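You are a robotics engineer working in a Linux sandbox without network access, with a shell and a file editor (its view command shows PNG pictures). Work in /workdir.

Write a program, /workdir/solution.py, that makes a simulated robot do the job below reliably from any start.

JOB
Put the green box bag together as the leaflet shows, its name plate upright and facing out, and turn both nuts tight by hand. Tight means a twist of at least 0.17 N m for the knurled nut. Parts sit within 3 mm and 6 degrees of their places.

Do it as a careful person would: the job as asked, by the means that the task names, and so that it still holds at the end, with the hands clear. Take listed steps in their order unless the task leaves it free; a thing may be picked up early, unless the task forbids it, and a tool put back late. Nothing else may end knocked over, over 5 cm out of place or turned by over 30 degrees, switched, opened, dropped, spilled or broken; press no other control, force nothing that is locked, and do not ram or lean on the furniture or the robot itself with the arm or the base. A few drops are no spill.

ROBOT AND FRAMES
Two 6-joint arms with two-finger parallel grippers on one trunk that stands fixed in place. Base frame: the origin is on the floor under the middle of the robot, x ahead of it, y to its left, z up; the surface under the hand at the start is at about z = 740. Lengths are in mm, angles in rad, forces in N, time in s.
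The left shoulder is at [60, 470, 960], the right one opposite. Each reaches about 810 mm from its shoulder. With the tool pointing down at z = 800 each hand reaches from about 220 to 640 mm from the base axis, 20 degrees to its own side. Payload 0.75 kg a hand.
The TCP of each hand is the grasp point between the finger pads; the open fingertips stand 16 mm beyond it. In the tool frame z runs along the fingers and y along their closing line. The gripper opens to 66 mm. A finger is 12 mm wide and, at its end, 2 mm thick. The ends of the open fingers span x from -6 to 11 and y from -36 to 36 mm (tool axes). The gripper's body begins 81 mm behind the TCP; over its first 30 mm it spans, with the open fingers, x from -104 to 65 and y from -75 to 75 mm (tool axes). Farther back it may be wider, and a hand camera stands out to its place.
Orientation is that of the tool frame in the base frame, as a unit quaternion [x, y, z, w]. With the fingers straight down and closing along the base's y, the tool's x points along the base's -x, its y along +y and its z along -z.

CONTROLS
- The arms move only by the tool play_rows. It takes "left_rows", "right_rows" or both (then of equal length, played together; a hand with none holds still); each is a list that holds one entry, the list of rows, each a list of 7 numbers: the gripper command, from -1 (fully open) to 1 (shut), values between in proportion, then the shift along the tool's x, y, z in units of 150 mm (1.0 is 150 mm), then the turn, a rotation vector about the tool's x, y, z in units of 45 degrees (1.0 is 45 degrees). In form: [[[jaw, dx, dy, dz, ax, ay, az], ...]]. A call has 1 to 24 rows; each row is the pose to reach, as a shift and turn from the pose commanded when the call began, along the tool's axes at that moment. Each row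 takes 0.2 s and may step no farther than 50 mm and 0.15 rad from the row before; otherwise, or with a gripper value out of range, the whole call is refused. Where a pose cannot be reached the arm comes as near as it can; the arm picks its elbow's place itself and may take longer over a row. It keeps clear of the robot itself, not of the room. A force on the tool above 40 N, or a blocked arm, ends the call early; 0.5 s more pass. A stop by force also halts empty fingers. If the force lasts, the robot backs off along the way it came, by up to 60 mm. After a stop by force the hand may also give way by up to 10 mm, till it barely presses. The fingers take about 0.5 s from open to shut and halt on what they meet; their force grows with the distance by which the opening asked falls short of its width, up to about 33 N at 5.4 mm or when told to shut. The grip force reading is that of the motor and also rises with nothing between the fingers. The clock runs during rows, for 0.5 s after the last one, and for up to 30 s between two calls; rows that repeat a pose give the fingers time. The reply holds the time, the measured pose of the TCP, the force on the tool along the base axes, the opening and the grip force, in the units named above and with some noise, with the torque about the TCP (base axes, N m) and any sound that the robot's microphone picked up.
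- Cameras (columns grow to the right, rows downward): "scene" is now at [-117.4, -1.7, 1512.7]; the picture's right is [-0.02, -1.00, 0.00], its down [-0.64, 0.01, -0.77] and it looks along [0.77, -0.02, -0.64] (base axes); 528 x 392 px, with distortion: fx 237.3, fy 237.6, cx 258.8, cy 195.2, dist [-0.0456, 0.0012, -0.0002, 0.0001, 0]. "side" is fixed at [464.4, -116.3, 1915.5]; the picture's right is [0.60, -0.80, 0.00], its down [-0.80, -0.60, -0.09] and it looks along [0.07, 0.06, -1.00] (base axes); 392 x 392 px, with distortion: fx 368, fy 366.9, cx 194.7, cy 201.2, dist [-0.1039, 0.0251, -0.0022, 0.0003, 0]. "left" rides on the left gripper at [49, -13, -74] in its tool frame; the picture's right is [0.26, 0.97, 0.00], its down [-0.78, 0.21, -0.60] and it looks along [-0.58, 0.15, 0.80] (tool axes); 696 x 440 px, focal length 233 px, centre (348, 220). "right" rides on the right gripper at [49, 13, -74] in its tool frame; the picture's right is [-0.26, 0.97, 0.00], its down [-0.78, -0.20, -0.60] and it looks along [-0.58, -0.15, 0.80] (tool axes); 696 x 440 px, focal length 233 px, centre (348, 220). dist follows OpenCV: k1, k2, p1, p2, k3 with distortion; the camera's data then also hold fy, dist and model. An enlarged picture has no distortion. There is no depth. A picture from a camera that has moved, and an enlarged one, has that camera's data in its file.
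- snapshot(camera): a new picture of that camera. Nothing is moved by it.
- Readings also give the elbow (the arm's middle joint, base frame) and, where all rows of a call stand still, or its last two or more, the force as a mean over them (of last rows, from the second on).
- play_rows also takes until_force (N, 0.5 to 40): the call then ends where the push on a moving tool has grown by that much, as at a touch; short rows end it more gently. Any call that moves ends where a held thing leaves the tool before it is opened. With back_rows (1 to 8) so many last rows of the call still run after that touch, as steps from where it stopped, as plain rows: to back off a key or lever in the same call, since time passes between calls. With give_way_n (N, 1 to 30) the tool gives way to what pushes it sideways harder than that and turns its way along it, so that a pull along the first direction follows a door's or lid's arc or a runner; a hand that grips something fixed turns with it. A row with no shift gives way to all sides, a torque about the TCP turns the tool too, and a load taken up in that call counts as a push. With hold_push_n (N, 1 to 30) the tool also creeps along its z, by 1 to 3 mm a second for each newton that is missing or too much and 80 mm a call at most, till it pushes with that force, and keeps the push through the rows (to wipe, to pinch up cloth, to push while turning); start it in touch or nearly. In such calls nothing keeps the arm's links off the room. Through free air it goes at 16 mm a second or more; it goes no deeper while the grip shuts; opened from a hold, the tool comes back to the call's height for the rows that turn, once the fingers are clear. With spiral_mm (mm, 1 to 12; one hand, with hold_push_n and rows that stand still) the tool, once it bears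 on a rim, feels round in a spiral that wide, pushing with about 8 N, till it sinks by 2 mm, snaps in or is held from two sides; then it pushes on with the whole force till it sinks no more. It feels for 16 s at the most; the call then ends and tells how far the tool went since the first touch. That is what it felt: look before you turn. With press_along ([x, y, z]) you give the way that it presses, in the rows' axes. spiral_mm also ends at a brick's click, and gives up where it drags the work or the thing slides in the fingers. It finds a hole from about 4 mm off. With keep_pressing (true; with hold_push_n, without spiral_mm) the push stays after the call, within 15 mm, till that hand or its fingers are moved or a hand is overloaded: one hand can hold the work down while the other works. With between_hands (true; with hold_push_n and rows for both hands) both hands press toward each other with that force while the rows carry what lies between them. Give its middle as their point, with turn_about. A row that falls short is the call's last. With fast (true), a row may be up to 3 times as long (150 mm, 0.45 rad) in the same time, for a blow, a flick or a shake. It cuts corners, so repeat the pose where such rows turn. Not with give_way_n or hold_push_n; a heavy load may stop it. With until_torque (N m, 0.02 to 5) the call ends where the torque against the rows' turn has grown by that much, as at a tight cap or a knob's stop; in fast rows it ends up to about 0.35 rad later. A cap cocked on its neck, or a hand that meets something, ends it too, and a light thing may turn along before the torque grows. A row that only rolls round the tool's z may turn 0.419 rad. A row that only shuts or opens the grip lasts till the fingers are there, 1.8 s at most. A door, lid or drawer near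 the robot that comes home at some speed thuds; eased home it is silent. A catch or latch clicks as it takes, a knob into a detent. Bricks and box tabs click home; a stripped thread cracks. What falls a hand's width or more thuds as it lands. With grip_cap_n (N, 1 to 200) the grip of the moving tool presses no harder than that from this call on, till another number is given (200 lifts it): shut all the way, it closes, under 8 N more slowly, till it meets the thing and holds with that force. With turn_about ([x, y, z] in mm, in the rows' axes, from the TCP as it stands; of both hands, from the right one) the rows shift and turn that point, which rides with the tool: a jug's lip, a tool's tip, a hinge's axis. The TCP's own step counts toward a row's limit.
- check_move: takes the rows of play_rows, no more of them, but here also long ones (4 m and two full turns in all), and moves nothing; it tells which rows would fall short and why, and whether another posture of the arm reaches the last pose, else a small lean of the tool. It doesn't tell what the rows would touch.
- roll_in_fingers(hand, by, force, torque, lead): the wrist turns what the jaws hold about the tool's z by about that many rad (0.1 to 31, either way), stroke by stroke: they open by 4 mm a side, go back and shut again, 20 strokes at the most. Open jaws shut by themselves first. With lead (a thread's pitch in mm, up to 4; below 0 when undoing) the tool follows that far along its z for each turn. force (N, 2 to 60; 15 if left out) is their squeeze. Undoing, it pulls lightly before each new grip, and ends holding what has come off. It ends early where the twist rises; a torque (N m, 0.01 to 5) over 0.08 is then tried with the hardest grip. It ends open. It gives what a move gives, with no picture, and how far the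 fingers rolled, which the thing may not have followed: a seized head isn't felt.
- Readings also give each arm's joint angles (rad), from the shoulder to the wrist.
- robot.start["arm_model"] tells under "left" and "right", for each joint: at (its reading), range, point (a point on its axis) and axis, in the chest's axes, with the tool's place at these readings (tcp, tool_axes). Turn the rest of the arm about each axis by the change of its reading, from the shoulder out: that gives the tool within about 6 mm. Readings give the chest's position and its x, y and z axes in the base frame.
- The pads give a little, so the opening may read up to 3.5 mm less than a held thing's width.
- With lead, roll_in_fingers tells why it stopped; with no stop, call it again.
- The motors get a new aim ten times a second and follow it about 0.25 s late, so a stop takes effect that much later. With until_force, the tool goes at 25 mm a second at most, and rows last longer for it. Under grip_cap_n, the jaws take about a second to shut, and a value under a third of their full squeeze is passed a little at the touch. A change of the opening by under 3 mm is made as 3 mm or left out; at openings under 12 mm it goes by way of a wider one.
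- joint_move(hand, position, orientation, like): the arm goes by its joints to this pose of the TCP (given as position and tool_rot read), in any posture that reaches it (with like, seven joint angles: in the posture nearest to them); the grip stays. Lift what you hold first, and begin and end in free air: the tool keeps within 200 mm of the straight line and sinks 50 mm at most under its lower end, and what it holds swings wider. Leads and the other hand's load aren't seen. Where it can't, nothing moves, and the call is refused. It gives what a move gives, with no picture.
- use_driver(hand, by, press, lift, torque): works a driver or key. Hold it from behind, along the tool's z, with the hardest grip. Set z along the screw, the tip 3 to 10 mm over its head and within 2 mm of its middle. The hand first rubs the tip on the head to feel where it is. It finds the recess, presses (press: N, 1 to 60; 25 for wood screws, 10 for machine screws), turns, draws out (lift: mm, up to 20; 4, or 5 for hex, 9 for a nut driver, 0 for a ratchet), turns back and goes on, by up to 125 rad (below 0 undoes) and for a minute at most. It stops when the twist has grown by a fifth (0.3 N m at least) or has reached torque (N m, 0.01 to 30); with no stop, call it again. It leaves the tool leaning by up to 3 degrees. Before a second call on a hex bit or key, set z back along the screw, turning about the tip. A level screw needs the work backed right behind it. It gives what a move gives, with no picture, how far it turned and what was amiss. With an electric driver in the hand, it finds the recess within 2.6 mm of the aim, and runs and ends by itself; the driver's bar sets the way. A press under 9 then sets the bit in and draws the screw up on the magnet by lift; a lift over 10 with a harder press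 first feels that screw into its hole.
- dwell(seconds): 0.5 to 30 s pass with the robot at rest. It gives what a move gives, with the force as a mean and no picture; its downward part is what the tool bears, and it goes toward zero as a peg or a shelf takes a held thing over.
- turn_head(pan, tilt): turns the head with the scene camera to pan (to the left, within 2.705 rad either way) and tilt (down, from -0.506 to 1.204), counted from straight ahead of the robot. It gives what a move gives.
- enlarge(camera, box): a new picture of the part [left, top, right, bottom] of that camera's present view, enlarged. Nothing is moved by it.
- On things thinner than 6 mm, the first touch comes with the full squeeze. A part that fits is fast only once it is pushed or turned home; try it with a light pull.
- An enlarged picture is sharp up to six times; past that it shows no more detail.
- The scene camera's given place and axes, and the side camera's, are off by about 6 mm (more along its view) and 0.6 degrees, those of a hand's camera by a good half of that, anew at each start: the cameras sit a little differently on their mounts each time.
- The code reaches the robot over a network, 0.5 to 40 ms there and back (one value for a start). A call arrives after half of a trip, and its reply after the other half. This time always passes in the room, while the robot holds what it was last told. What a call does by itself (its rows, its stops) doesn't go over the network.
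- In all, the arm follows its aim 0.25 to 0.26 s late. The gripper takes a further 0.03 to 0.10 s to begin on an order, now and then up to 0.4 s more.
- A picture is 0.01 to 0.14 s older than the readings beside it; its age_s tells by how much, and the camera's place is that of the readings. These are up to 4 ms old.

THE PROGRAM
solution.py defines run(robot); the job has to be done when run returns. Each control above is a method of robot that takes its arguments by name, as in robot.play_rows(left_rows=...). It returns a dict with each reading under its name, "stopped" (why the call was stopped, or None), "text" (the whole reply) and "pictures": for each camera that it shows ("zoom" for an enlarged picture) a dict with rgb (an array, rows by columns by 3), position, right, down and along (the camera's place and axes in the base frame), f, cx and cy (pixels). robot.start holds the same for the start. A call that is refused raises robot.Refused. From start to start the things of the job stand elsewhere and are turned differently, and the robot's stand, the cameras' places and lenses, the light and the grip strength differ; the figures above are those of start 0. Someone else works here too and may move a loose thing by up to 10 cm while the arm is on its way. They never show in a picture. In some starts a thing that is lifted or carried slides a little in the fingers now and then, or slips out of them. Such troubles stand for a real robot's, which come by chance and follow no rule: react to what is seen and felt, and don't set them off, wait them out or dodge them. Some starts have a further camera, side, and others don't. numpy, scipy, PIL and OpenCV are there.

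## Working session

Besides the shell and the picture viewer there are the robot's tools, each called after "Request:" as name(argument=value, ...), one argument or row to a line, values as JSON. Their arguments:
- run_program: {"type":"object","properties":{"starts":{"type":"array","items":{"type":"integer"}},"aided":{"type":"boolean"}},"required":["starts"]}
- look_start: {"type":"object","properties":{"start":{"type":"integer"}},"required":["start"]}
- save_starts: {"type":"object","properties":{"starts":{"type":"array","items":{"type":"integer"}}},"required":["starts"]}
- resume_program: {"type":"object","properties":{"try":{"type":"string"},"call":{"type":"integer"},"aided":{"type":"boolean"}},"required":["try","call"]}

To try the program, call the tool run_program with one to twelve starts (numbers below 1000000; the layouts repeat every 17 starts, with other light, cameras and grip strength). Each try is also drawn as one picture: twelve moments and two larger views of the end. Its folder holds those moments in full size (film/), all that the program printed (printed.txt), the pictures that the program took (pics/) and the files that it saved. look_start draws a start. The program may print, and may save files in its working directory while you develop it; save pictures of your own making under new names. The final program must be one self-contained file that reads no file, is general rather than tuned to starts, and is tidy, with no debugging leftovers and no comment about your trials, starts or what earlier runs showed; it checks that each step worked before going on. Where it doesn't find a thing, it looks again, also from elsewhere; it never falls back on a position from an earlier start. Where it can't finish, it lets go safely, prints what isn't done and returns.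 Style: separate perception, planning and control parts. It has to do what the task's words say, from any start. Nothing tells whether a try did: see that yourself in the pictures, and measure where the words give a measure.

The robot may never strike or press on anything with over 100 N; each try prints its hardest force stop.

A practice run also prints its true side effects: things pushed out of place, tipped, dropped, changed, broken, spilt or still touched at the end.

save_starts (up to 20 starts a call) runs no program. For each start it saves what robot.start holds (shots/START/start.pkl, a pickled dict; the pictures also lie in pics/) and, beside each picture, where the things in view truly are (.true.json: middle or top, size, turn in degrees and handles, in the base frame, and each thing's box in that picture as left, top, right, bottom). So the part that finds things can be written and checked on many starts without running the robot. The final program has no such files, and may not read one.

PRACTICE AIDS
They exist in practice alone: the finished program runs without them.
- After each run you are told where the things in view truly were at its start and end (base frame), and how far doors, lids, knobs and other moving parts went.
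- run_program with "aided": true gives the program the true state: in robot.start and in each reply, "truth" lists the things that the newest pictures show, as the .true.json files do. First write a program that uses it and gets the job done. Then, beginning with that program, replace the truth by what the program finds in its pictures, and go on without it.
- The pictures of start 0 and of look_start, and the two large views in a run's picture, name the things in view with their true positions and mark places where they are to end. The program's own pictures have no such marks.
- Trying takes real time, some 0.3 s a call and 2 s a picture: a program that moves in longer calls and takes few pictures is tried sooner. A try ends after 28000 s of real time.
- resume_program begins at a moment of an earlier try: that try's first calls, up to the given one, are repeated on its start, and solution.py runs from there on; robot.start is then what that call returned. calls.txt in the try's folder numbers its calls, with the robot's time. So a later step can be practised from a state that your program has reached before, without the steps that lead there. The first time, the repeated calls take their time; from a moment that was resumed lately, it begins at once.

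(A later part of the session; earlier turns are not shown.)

```bash
cd /workdir && wc -l src/* && cat mk.sh && cat src/a_*.py src/b_*.py src/c_*.py
```

```text
   101 src/a_geometry.py
   178 src/b_shapes.py
   240 src/c_parts.py
   105 src/d_robot.py
   150 src/e_edges.py
   251 src/f_world.py
   353 src/g_search.py
   150 src/h_eyes.py
   130 src/i_planning.py
   253 src/j_plans.py
   201 src/k_control.py
   374 src/l_hands.py
   189 src/m_job.py
  2675 total
#!/bin/bash
# mk.sh LASTLETTER extra files...
u=$1; shift
fs=$(for f in src/*.py; do b=$(basename $f); [[ "${b:0:1}" < "$u" || "${b:0:1}" == "$u" ]] && echo $f; done)
cat $fs "$@" > solution.py; python3 -m py_compile solution.py
from contextlib import contextmanager
from functools import lru_cache
from itertools import islice

import numpy as np
import cv2
from scipy.spatial import ConvexHull
from scipy.spatial.transform import Rotation

# =============================================================================
# Geometry: poses are 4 x 4 matrices, lengths in mm, angles in rad
# =============================================================================

DEG = np.pi / 180
X, Y, UP = np.eye(3)


def turn(vector):
    return cv2.Rodrigues(np.asarray(vector, float))[0]


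def rot_x(angle):
    return turn([angle, 0, 0])


def rot_y(angle):
    return turn([0, angle, 0])


def rot_z(angle):
    return turn([0, 0, angle])


def turn_vector(matrix):
    return Rotation.from_matrix(matrix).as_rotvec()


def pose(place=(0, 0, 0), axes=None):
    result = np.eye(4)
    result[:3, 3] = place
    if axes is not None:
        result[:3, :3] = axes
    return result


def shift(x=0.0, y=0.0, z=0.0):
    return pose((x, y, z))


def raised(a, by):
    return shift(z=by) @ a


def backed(tool, by):
    return tool @ shift(z=-by)


def inverse(a):
    return pose(-a[:3, :3].T @ a[:3, 3], a[:3, :3].T)


def apply(a, points):
    return np.asarray(points, float) @ a[:3, :3].T + a[:3, 3]


def nudged(a, step):
    """The pose after a shift step[:3] and a turn step[3:] about its own origin, both in base axes."""
    return pose(a[:3, 3] + step[:3], turn(step[3:]) @ a[:3, :3])


def step_between(a, b):
    """The step that nudges a into b."""
    return np.r_[b[:3, 3] - a[:3, 3], turn_vector(b[:3, :3] @ a[:3, :3].T)]


def yaw_of(a):
    return np.arctan2(a[1, 0], a[0, 0])


def tilt_of(a):
    return np.arccos(np.clip(a[2, 2], -1, 1))


def is_upright(a):
    return tilt_of(a) < 3 * DEG


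def wrapped(angle, period=2 * np.pi):
    return (angle + period / 2) % period - period / 2


def norm(vectors):
    return np.linalg.norm(vectors, axis=-1)


def unit(vectors):
    return vectors / (norm(vectors)[..., None] + 1e-12)


def skew(v):
    return np.array([[0, -v[2], v[1]], [v[2], 0, -v[0]], [-v[1], v[0], 0]])


# =============================================================================
# Models: shapes made of convex pieces, and their edges
# =============================================================================

# Typical colour, and whether faces that look up are reliably the brighter ones.
MATERIALS = {
    "table": ((185, 172, 160), False), "green": ((42, 78, 52), True), "red": ((135, 24, 32), True),
    "brass": ((160, 112, 38), False), "tan": ((165, 122, 80), True), "steel": ((105, 120, 125), True),
    "glass": ((175, 170, 165), False), "amber": ((165, 78, 28), False), "black": ((30, 28, 28), False),
    "hole": ((70, 50, 25), False),
}
MATERIAL = {name: i for i, name in enumerate(MATERIALS)}


def tone(rgb):
    """Two log colour ratios and the log brightness: differences in them don't depend on the light."""
    r, g, b = np.moveaxis(np.log(np.maximum(np.asarray(rgb, np.float32), 0) + 8), -1, 0)
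    return np.stack([r - g, g - b, (r + g + b) / 3], -1)


TONES = tone([colour for colour, _ in MATERIALS.values()])
MATTE = np.array([matte for _, matte in MATERIALS.values()])


def box(xs, ys, zs):
    return np.array([(x, y, z) for x in xs for y in ys for z in zs], float)


def rounded_box(xs, ys, zs, radius):
    arc = np.linspace(0, np.pi / 2, 5)
    ball = np.array([(np.cos(a) * np.cos(b), np.sin(a) * np.cos(b), np.sin(b)) for a in arc for b in arc[:-1]]
                    + [(0, 0, 1)])
    low, high = np.min([xs, ys, zs], 1), np.max([xs, ys, zs], 1)
    core = (high - low) / 2 - radius
    return np.vstack([(low + high) / 2 + sign * (core + radius * ball) for sign in box(*[(-1, 1)] * 3)])


def circle(x, y, z, radius, sides=32):
    a = np.arange(sides) * 2 * np.pi / sides
    return np.c_[x + radius * np.cos(a), y + radius * np.sin(a), np.full(sides, z)]


def lathe(x, y, profile, sides=32):
    return np.vstack([circle(x, y, z, radius, sides) for radius, z in profile])


def mirrored(points, x=1, y=1):
    return points * np.array([x, y, 1])


def meets_box(eye, rays, low, high):
    t1, t2 = (low - eye) / rays, (high - eye) / rays
    return np.maximum(np.minimum(t1, t2).max(1), 0) < np.maximum(t1, t2).min(1)


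class Shape:
    """pieces: (material, points) of convex pieces. marks: (material, other material, loop, face normal) of
    outlines on a flat face, running anticlockwise round the first material. trust tells which points on the
    edges are modelled well enough to measure by."""

    def __init__(self, pieces, marks=(), grain=2.0, trust=None):
        self.points = np.vstack([p for _, p in pieces] + [m[2] for m in marks])
        self.materials = [MATERIAL[m] for m, _ in pieces]
        self.low, self.high = self.points.min(0), self.points.max(0)
        self.planes, self.bounds, self.corners = [], [], []
        edges, first = [], 0
        for piece, (material, points) in enumerate(pieces):
            hull = ConvexHull(points)
            self.planes.append(hull.equations[np.unique(hull.equations.round(4), axis=0, return_index=True)[1]])
            self.bounds.append((points.min(0), points.max(0)))
            self.corners.append(points[hull.vertices])
            for face, corners in enumerate(hull.simplices):
                for k, other in enumerate(hull.neighbors[face]):
                    a, b = hull.equations[face, :3], hull.equations[other, :3]
                    if other > face and a @ b < 0.9999:
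                        edges.append((*(np.delete(corners, k) + first), *a, *b, MATERIAL[material], -1, piece))
            first += len(points)
        for material, other, loop, normal in marks:
            for k in range(len(loop)):
                edges.append((first + k, first + (k + 1) % len(loop), *normal, *normal,
                              MATERIAL[material], MATERIAL[other], -1))
            first += len(loop)
        self._cut(np.array(edges), grain)
        self.cloud = self.at[np.unique((self.at / 3.5).round(), axis=0, return_index=True)[1]]
        self.trusted = np.ones(len(self.at), bool) if trust is None else trust(self.at)
        self.middle = (self.low + self.high) / 2
        self.hull = self.points[ConvexHull(self.points).vertices]

    def _cut(self, edges, grain):
        """Cuts the edges into short bits and leaves out those where two pieces join."""
        ends = edges[:, :2].astype(int)
        lengths = norm(self.points[ends[:, 1]] - self.points[ends[:, 0]])
        counts = np.ceil(lengths / grain).astype(int)
        index = np.repeat(np.arange(len(edges)), counts)
        share = np.concatenate([(np.arange(n) + 0.5) / n for n in counts])
        a, b = self.points[ends[index, 0]], self.points[ends[index, 1]]
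        at, n1, n2 = a + share[:, None] * (b - a), edges[index, 2:5], edges[index, 5:8]
        beside = unit(n2 - n1 * np.sum(n1 * n2, 1)[:, None]), unit(n1 - n2 * np.sum(n1 * n2, 1)[:, None])
        free = ~(self.contains(at + 0.2 * n2 - 0.05 * beside[1]) | self.contains(at + 0.2 * n1 - 0.05 * beside[0]))
        index = index[free]
        self.at, self.along, self.n1, self.n2 = at[free], unit(b - a)[free], n1[free], n2[free]
        self.length = (lengths / counts)[index]
        self.inner, self.outer, self.piece = edges[index, 8:].astype(int).T
        self.sharp = np.sum(self.n1 * self.n2, 1) < 0.8

    def skin(self, count):
        """Points spread evenly over the faces that look out into the open, with their normals (the longer, the more
        area a point stands for) and materials."""
        hulls = [ConvexHull(corners) for corners in self.corners]
        faces = np.vstack([hull.points[hull.simplices] for hull in hulls])
        normals = np.vstack([hull.equations[:, :3] for hull in hulls])
        materials = np.repeat(self.materials, [len(hull.simplices) for hull in hulls])
        areas = norm(np.cross(faces[:, 1] - faces[:, 0], faces[:, 2] - faces[:, 0]))
        rng = np.random.default_rng(0)
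        face = rng.choice(len(faces), 30 * count, p=areas / areas.sum())
        points = np.sum(faces[face] * rng.dirichlet(np.ones(3), len(face))[..., None], 1)
        shut_in = np.any([self.contains(points + way * normals[face]) for way in (0.3, *range(2, 160, 2))], 0)
        points, normals, materials = points[~shut_in], normals[face[~shut_in]], materials[face[~shut_in]]
        gaps, nearest, picked = np.full(len(points), np.inf), np.zeros(len(points), int), []
        for k in range(count):
            picked.append(gaps.argmax())
            apart = norm(points - points[picked[-1]]) + 20 * norm(normals - normals[picked[-1]])
            gaps, nearest = np.minimum(gaps, apart), np.where(apart < gaps, k, nearest)
        shares = np.bincount(nearest) * count / len(points)
        return points[picked], normals[picked] * shares[:, None], materials[picked]

    def contains(self, points):
        inside = np.zeros(len(points), bool)
        for planes, (low, high) in zip(self.planes, self.bounds):
            near = np.flatnonzero(((points > low) & (points < high)).all(1))
            inside[near] |= (points[near] @ planes[:, :3].T + planes[:, 3]).max(1) < 0
        return inside

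    def distance(self, points, within=40.0):
        """How far the nearest of the points is from the shape (a little short of that near its corners)."""
        least = within
        for planes, (low, high) in zip(self.planes, self.bounds):
            near = points[((points > low - least) & (points < high + least)).all(1)]
            if len(near):
                least = min(least, (near @ planes[:, :3].T + planes[:, 3]).max(1).min())
        return least

    def cast(self, eye, rays, skip=-1):
        """Where eye + t * ray first meets the shape, but for each ray's piece to skip: t, material and normal."""
        first, material, normal = np.full(len(rays), np.inf), np.zeros(len(rays), int), np.zeros((len(rays), 3))
        rays = np.where(np.abs(rays) < 1e-9, 1e-9, rays)
        if not meets_box(eye, rays, self.low, self.high).any():
            return first, material, normal
        for piece, (planes, bounds, stuff) in enumerate(zip(self.planes, self.bounds, self.materials)):
            near = np.flatnonzero(meets_box(eye, rays, *bounds) & (skip != piece))
            if not len(near):
                continue
            rate = rays[near] @ planes[:, :3].T
            t = -(planes[:, :3] @ eye + planes[:, 3]) / np.where(np.abs(rate) < 1e-9, 1e-9, rate)
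            entries = np.where(rate <= -1e-9, t, -np.inf)
            enter, leave = entries.max(1), np.where(rate > -1e-9, t, np.inf).min(1)
            hit = (enter < leave) & (enter > 0) & (enter < first[near])
            first[near[hit]], material[near[hit]] = enter[hit], stuff
            normal[near[hit]] = planes[entries[hit].argmax(1), :3]
        return first, material, normal

    def edges_seen_from(self, eye):
        """Bits of outline, crease and mark that face the eye; with each the normal of its nearer face, the way
        across it that leads off that face, and whether it is outline."""
        view = unit(eye - self.at)
        c1, c2 = np.sum(self.n1 * view, 1), np.sum(self.n2 * view, 1)
        outline = c1 * c2 < 0
        mark = self.outer >= 0
        index = np.flatnonzero((outline | ((np.minimum(c1, c2) > 0.08) & (self.sharp | mark))) & self.trusted)
        swap = (c2 > c1)[index, None]
        near, far = np.where(swap, self.n2[index], self.n1[index]), np.where(swap, self.n1[index], self.n2[index])
        off = np.cross(self.along[index], near)
        off *= np.where(mark[index] | (np.sum(off * far, 1) > 0), 1, -1)[:, None]
        across = unit(np.cross(self.along[index], view[index]))
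        across *= np.sign(np.sum(across * off, 1))[:, None]
        return index, near, far, across, outline[index]


# =============================================================================
# Models: the parts. x runs along a part, -y is its front, and the origin is the middle of its underside
# =============================================================================

TABLE, WORK_AREA = 740.0, np.array([[195.0, -560.0], [750.0, 560.0]])
BAG_TOP, STUD_X, STUD_TOP = 105.0, 95.0, 134.0
BOTH = (1, -1)


def rib(inner, outer, ys, bottom, top, tip, taper):
    """One side of a groove; its top slopes away from the groove."""
    return np.vstack([box((inner, outer), ys, (bottom, top - taper)),
                      box((outer + np.sign(inner - outer) * tip, outer), ys, (top,))])


def walls(material, outside, cavity_x, cavity_y, floor):
    """An open box with the given outside, as five convex pieces."""
    ends, sides = outside.copy(), outside.copy()
    ends[:, 0] = np.where(outside[:, 0] < 0, cavity_x, outside[:, 0])
    sides[:, 0] = np.sign(outside[:, 0]) * cavity_x
    sides[:, 1] = np.where(outside[:, 1] < 0, cavity_y, outside[:, 1])
    pieces = [mirrored(ends, x=s) for s in BOTH] + [mirrored(sides, y=s) for s in BOTH]
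    return [(material, p) for p in pieces + [box((-cavity_x, cavity_x), (-cavity_y, cavity_y), (0, floor))]]


def stud_holes(z, radius):
    return [("hole", "brass", circle(s * STUD_X, 0, z, radius, 24), UP) for s in BOTH]


def bag_shape():
    pieces = walls("green", rounded_box((-110, 110), (-36, 36), (0, BAG_TOP), 4.9), 79.9, 31, 9)
    pieces.append(("brass", box((-29, 29), (-44, -36), (66.9, 70.4))))
    for s in BOTH:
        pieces += [("brass", lathe(s * STUD_X, 0, [(2.95, BAG_TOP), (2.95, STUD_TOP - 1), (2, STUD_TOP)], 24)),
                   ("brass", box((s * 25.6, s * 29), (-44, -36), (70.4, 102.7))),
                   ("brass", box((s * 21.6, s * 25.6), (-44, -41.3), (70.4, 99.8)))]
    return Shape(pieces, trust=lambda p: p[:, 2] > 12)


# Too little light gets this deep into the bag to show any edges.
SHADE = Shape([("black", box((-79, 79), (-30, 30), (10, 82)))], grain=50)


@lru_cache(None)
def lining_shape(width=61):
    """A grip across the lining squashes it to a smaller width."""
    pieces = walls("tan", box((-79.5, 79.5), (-30.5, 30.5), (0, 96)), 76.5, 27.5, 3)
    pieces += [("tan", rib(x + k * 2.9, x + k * 6, (s * 24.5, s * 27.5), 3, 94.6, 1.15, 4.7))
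               for x in (33.85, -33.85) for k in BOTH for s in BOTH]
    return Shape([(material, points * [1, width / 61, 1]) for material, points in pieces],
                 trust=lambda p: (p[:, 2] > 70) | (np.abs(p[:, 0]) > 79) | (np.abs(p[:, 1]) > width / 2 - 0.5))


def divider_shape():
    return Shape([("red", box((-27.1, 27.1), (-2.4, 2.4), (0, 90)))]
                 + [("red", rib(k * 3, k * 6.2, (s * 2.4, s * 5.6), 0, 90, 1.1, 4.3)) for k in BOTH for s in BOTH])


GLASS = np.array([26.2, 39.3])


def mirror_shape():
    glass = np.array([(x * GLASS[0], -2.45, 44 + z * GLASS[1]) for x, z in ((-1, -1), (1, -1), (1, 1), (-1, 1))])
    return Shape([("steel", box((-30.9, 30.9), (-2.45, 2.45), (0, 88)))],
                 [("glass", "steel", mirrored(glass, s, s), (0, -s, 0)) for s in BOTH])


# The name on the plate's front, in cells 0.5 mm wide and 1 mm high.
LETTERING = np.array([[" .+#".index(cell) for cell in row] for row in (
    "                                                                            ",
    "   ....   ..              .+.                                               ",
    "  .+##+  .+#+.            .++.                                              ",
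    "   +##+  .###.    ..  ....+++.  ...         .....    ..   ..     ..   ...   ",
    "   +##+. .##+.   +##+.++..+##. .+##.  ... .+++.+++  +##. .+#+.  .##. .+#+.  ",
    "   +##+   +##+   +##+.   .###+  +###....  +##+.+++  +##.  +##.  +##.  +##.  ",
    "  .###+   .###.  +##.     ###+   +###+.   +##+.     +##.  +##.  +##.  +##+  ",
    "  .###+   .##+.  +##.    .###+    +##+.   .##+.     +##.  +##.  +##.  +##+  ",
    "   .++.  ....    .++.     .++.    .++.     .....    .++.  .++.  ....  ..+.  ",
    "                                                                            ")], np.float32)


def plate_shape():
    return Shape([("brass", box((-25, 25), (-1.75, 1.75), (0, 32)))], grain=1)


def rim_shape():
    return Shape([("brass", box((s * 72.5, s * 112), (-44, 44), (0, 6))) for s in BOTH]
                 + [("brass", box((-72.5, 72.5), (s * 25.05, s * 44), (0, 6))) for s in BOTH], stud_holes(6, 3.9))


def handle_shape():
    b = np.arange(16) * np.pi / 8
    rings = [np.c_[(63.2 + 6.84 * np.cos(b)) * np.cos(a), 6.84 * np.sin(b), 3.3 + (62.8 + 6.84 * np.cos(b)) * np.sin(a)]
             for a in np.linspace(0, np.pi, 17)[1:-1]]
    return Shape([("brass", box((s * 51.2, s * 109), (-12.9, 12.9), (0, 5.5))) for s in BOTH]
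                 + [("brass", lathe(s * 62.7, 0, [(8.2, 5.5), (8.2, 15)], 16)) for s in BOTH]
                 + [("amber", np.vstack(pair)) for pair in zip(rings, rings[1:])], stud_holes(5.5, 3.8),
                 trust=lambda p: (p[:, 2] > 20) | ((p[:, 2] < 6) & (np.hypot(np.abs(p[:, 0]) - 62.7, p[:, 1]) > 9)))


def washer_shape():
    return Shape([("red", lathe(0, 0, [(11.5, 0), (12.5, 1), (12.5, 7), (11.5, 8)], 48))],
                 [("red", "red", circle(0, 0, 8, 4.2, 24), UP)], grain=1)


def nut_shape():
    dome = [(12.5 * np.cos(a), 12 + 10.8 * np.sin(a)) for a in np.linspace(0.15, 1.45, 9)]
    return Shape([("brass", lathe(0, 0, [(12.5, 0), (12.5, 12)] + dome, 48))],
                 [("brass", "brass", circle(0, 0, 0, 4.2, 24)[::-1], -UP)], grain=1)


HOLDER_SLOTS = {"divider 1": -101.0, "divider 2": -34.0, "mirror": 38.0, "plate": 106.0}


def holder_shape():
    clips = [("tan", box((x + k * apart - 5, x + k * apart + 5), (s * 3, s * 9), (6, top)))
             for x, apart, top in zip(HOLDER_SLOTS.values(), (17, 17, 20, 15), (24, 24, 24, 16))
             for k in BOTH for s in BOTH]
    return Shape([("tan", box((-135, 135), (-22, 22), (0, 6)))] + clips, trust=lambda p: np.abs(p[:, 1]) > 10)


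def rest_shape():
    return Shape([("tan", box((s * 74, s * 86), (-50, 50), (0, 14))) for s in BOTH]
                 + [("tan", box((-74, 74), (-6, 6), (0, 4)))])


class Pinch:
    """Two opposite faces to hold a part by. point lies between the pads, which close along across and come in
    along inward; steady: good enough to fit the part with; soft: the faces give under a squeeze."""

    def __init__(self, point, across, width, inward=(0, 0, -1), cost=0.0, steady=True, soft=False):
        y, z = np.asarray(across, float), np.asarray(inward, float)
        self.frame = pose(point, np.c_[np.cross(y, z), y, z])
        self.width, self.cost, self.steady, self.soft = width, cost, steady, soft


class Kind:
    """A kind of part. alike: the poses in which it looks and fits the same. tumbles: the other ways it may lie.
    A flat part has the same outline however it is flipped."""

    def __init__(self, shape, pinches=(), alike=(np.eye(4),), tumbles=(), is_round=False, is_flat=False):
        self.shape, self.pinches, self.alike, self.is_round, self.is_flat = shape, pinches, alike, is_round, is_flat
        self.flips = [np.eye(4)] + [half_turn(axis, shape.middle[2]) for axis in (Y, UP, X)]
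        self.rests = [shift(z=-(shape.points @ axes[2]).min()) @ pose(axes=axes) for axes in (np.eye(3), *tumbles)]


def half_turn(axis, z=0.0):
    return shift(z=z) @ pose(axes=turn(np.pi * np.asarray(axis))) @ shift(z=-z)


def round_pinches(z, inward=-UP, **traits):
    return [Pinch((0, 0, z), rot_z(a) @ X, 25, rot_z(a) @ inward, **traits) for a in np.arange(12) * 15 * DEG]


def panel_pinches(width, thickness, height, top):
    """For a panel that has fallen: by its long edges, with the fingertips just level with its far face; and by its
    faces, from below or from a side."""
    return ([Pinch((0, 0, top), X, width, cost=4)]
            + [Pinch((0, s * (thickness / 2 - 4.4), z), X, width, s * Y, 4, z == top)
               for s in BOTH for z in (top, height / 2, height - top)]
            + [Pinch((s * (width / 2 - 9), 0, z), Y, thickness, -s * X, 4, False) for s in BOTH for z in (top, height - top)])


def leg_pinches(angle):
    """For a handle on its side: across the arch, this far up from a foot."""
    radii = [np.array([s * np.cos(angle), 0, np.sin(angle)]) for s in BOTH]
    return [Pinch(63 * radius + 3.3 * UP, radius, 13.7, s * Y, 4, False) for radius in radii for s in BOTH]


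REVERSIBLE = (np.eye(4), half_turn(UP))
ON_FACE, ON_END, TOPSY = rot_x(90 * DEG), rot_y(90 * DEG), rot_x(180 * DEG)
KINDS = {
    "bag": Kind(bag_shape(), [Pinch((s * STUD_X, 0, 92), X, 30) for s in BOTH]),
    "lining": Kind(lining_shape(), [Pinch((0, 0, 86), Y, 61, soft=True)]
                   + [Pinch((0, s * 29, 78), Y, 3, cost=1, steady=False) for s in BOTH]
                   + [Pinch((s * 78, y, z), X, 3, cost=2 + abs(y) / 4, steady=False)
                      for s in BOTH for y, z in ((0, 78), (8, 84), (-8, 84))], REVERSIBLE, (ON_FACE, ON_END, TOPSY)),
    "divider": Kind(divider_shape(), [Pinch((0, 0, 80), Y, 12)] + panel_pinches(54.2, 4.8, 90, 80), REVERSIBLE,
                    (ON_FACE, ON_END), is_flat=True),
    "mirror": Kind(mirror_shape(), [Pinch((0, 0, 78), Y, 4.9)] + panel_pinches(61.8, 4.9, 88, 78), REVERSIBLE,
                   (ON_FACE, ON_END), is_flat=True),
    "plate": Kind(plate_shape(), [Pinch((0, 0, 27), Y, 3.5)] + panel_pinches(50, 3.5, 32, 26),
                  tumbles=(ON_FACE, ON_FACE.T), is_flat=True),
    "rim": Kind(rim_shape(), [Pinch((x, s * 34.5, 5.5), Y, 19, cost=abs(x) / 12, steady=not x) for s in BOTH for x in (0, 45, -45)]
                + [Pinch((s * 92.2, 0, 5.5), X, 39.5, cost=2, steady=False) for s in BOTH], REVERSIBLE, is_flat=True),
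    "handle": Kind(handle_shape(), [Pinch((0, 0, 67), rot_x(a * DEG) @ Y, 13.7, rot_x(a * DEG) @ -UP, (a / 15) ** 2, a == 0)
                                    for a in range(-45, 46, 5)] + leg_pinches(20 * DEG) + leg_pinches(60 * DEG),
                   REVERSIBLE, (rot_x(96 * DEG),)),
    "washer": Kind(washer_shape(), round_pinches(6.5), REVERSIBLE, (ON_FACE,), is_round=True, is_flat=True),
    "nut": Kind(nut_shape(), round_pinches(10.5) + [pinch for z, inward in ((7, Y), (7, -Y), (5, UP))
                                                    for pinch in round_pinches(z, inward, cost=1, steady=False)],
                REVERSIBLE, (rot_x(86 * DEG), rot_x(163 * DEG)), is_round=True),
    "holder": Kind(holder_shape()),
    "rest": Kind(rest_shape()),
}

# What the two stands carry at first, and where.
STOCK = {"holder": {name: shift(x, 0, 6) for name, x in HOLDER_SLOTS.items()}, "rest": {"rim": shift(z=14)}}

# Where each part sits in the bag, in the leaflet's order.
SEATS = {
    "lining": shift(z=9),
    "divider 1": pose((-33.85, 0, 12), rot_z(90 * DEG)), "divider 2": pose((33.85, 0, 12), rot_z(90 * DEG)),
    "mirror": shift(z=12), "plate": shift(0, -38.6, 70.4), "rim": shift(z=105), "handle": shift(z=111),
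    "washer 1": shift(-STUD_X, 0, 117), "washer 2": shift(STUD_X, 0, 117),
    "nut 1": shift(-STUD_X, 0, 125), "nut 2": shift(STUD_X, 0, 125),
}
THINGS = ("bag", *STOCK, *SEATS)
NUTS = ("nut 1", "nut 2")
THREAD_PITCH = 1.0


class Fit:
    """How a part goes in. entry: how far above its seat it begins to engage. hosts: what it slides into.
    snug: along which of its x and y it has next to no play. bias: where to aim beside the seat, along y.
    last: the way that it slides by itself, because the fingers don't fit into the bag beside it.
    top: where to press if it sticks."""

    def __init__(self, entry, top, hosts=("bag",), snug=(0, 0), bias=0.0, last=0.0):
        self.entry, self.top, self.hosts = entry, top, hosts
        self.snug, self.bias, self.last = np.array([*snug, 0]), bias, last


FITS = {
    "lining": Fit(96, (0, 29, 96), snug=(1, 1), last=19),
    "divider": Fit(93, (0, 0, 90), ("lining",), (1, 0)),
    "mirror": Fit(90, (0, 0, 88), ("divider 1", "divider 2"), (1, 0)),
    "plate": Fit(32.3, (0, 0, 32), snug=(1, 0), bias=0.8, last=15),
    "rim": Fit(29, (0, 31, 6)), "handle": Fit(23, (0, 0, 73)), "washer": Fit(17, (0, 9, 8)), "nut": Fit(9, (0, 0, 23)),
}


def fit_of(name):
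    return FITS[name.split()[0]]


def kind_of(name):
    return KINDS[name.split()[0]]
```

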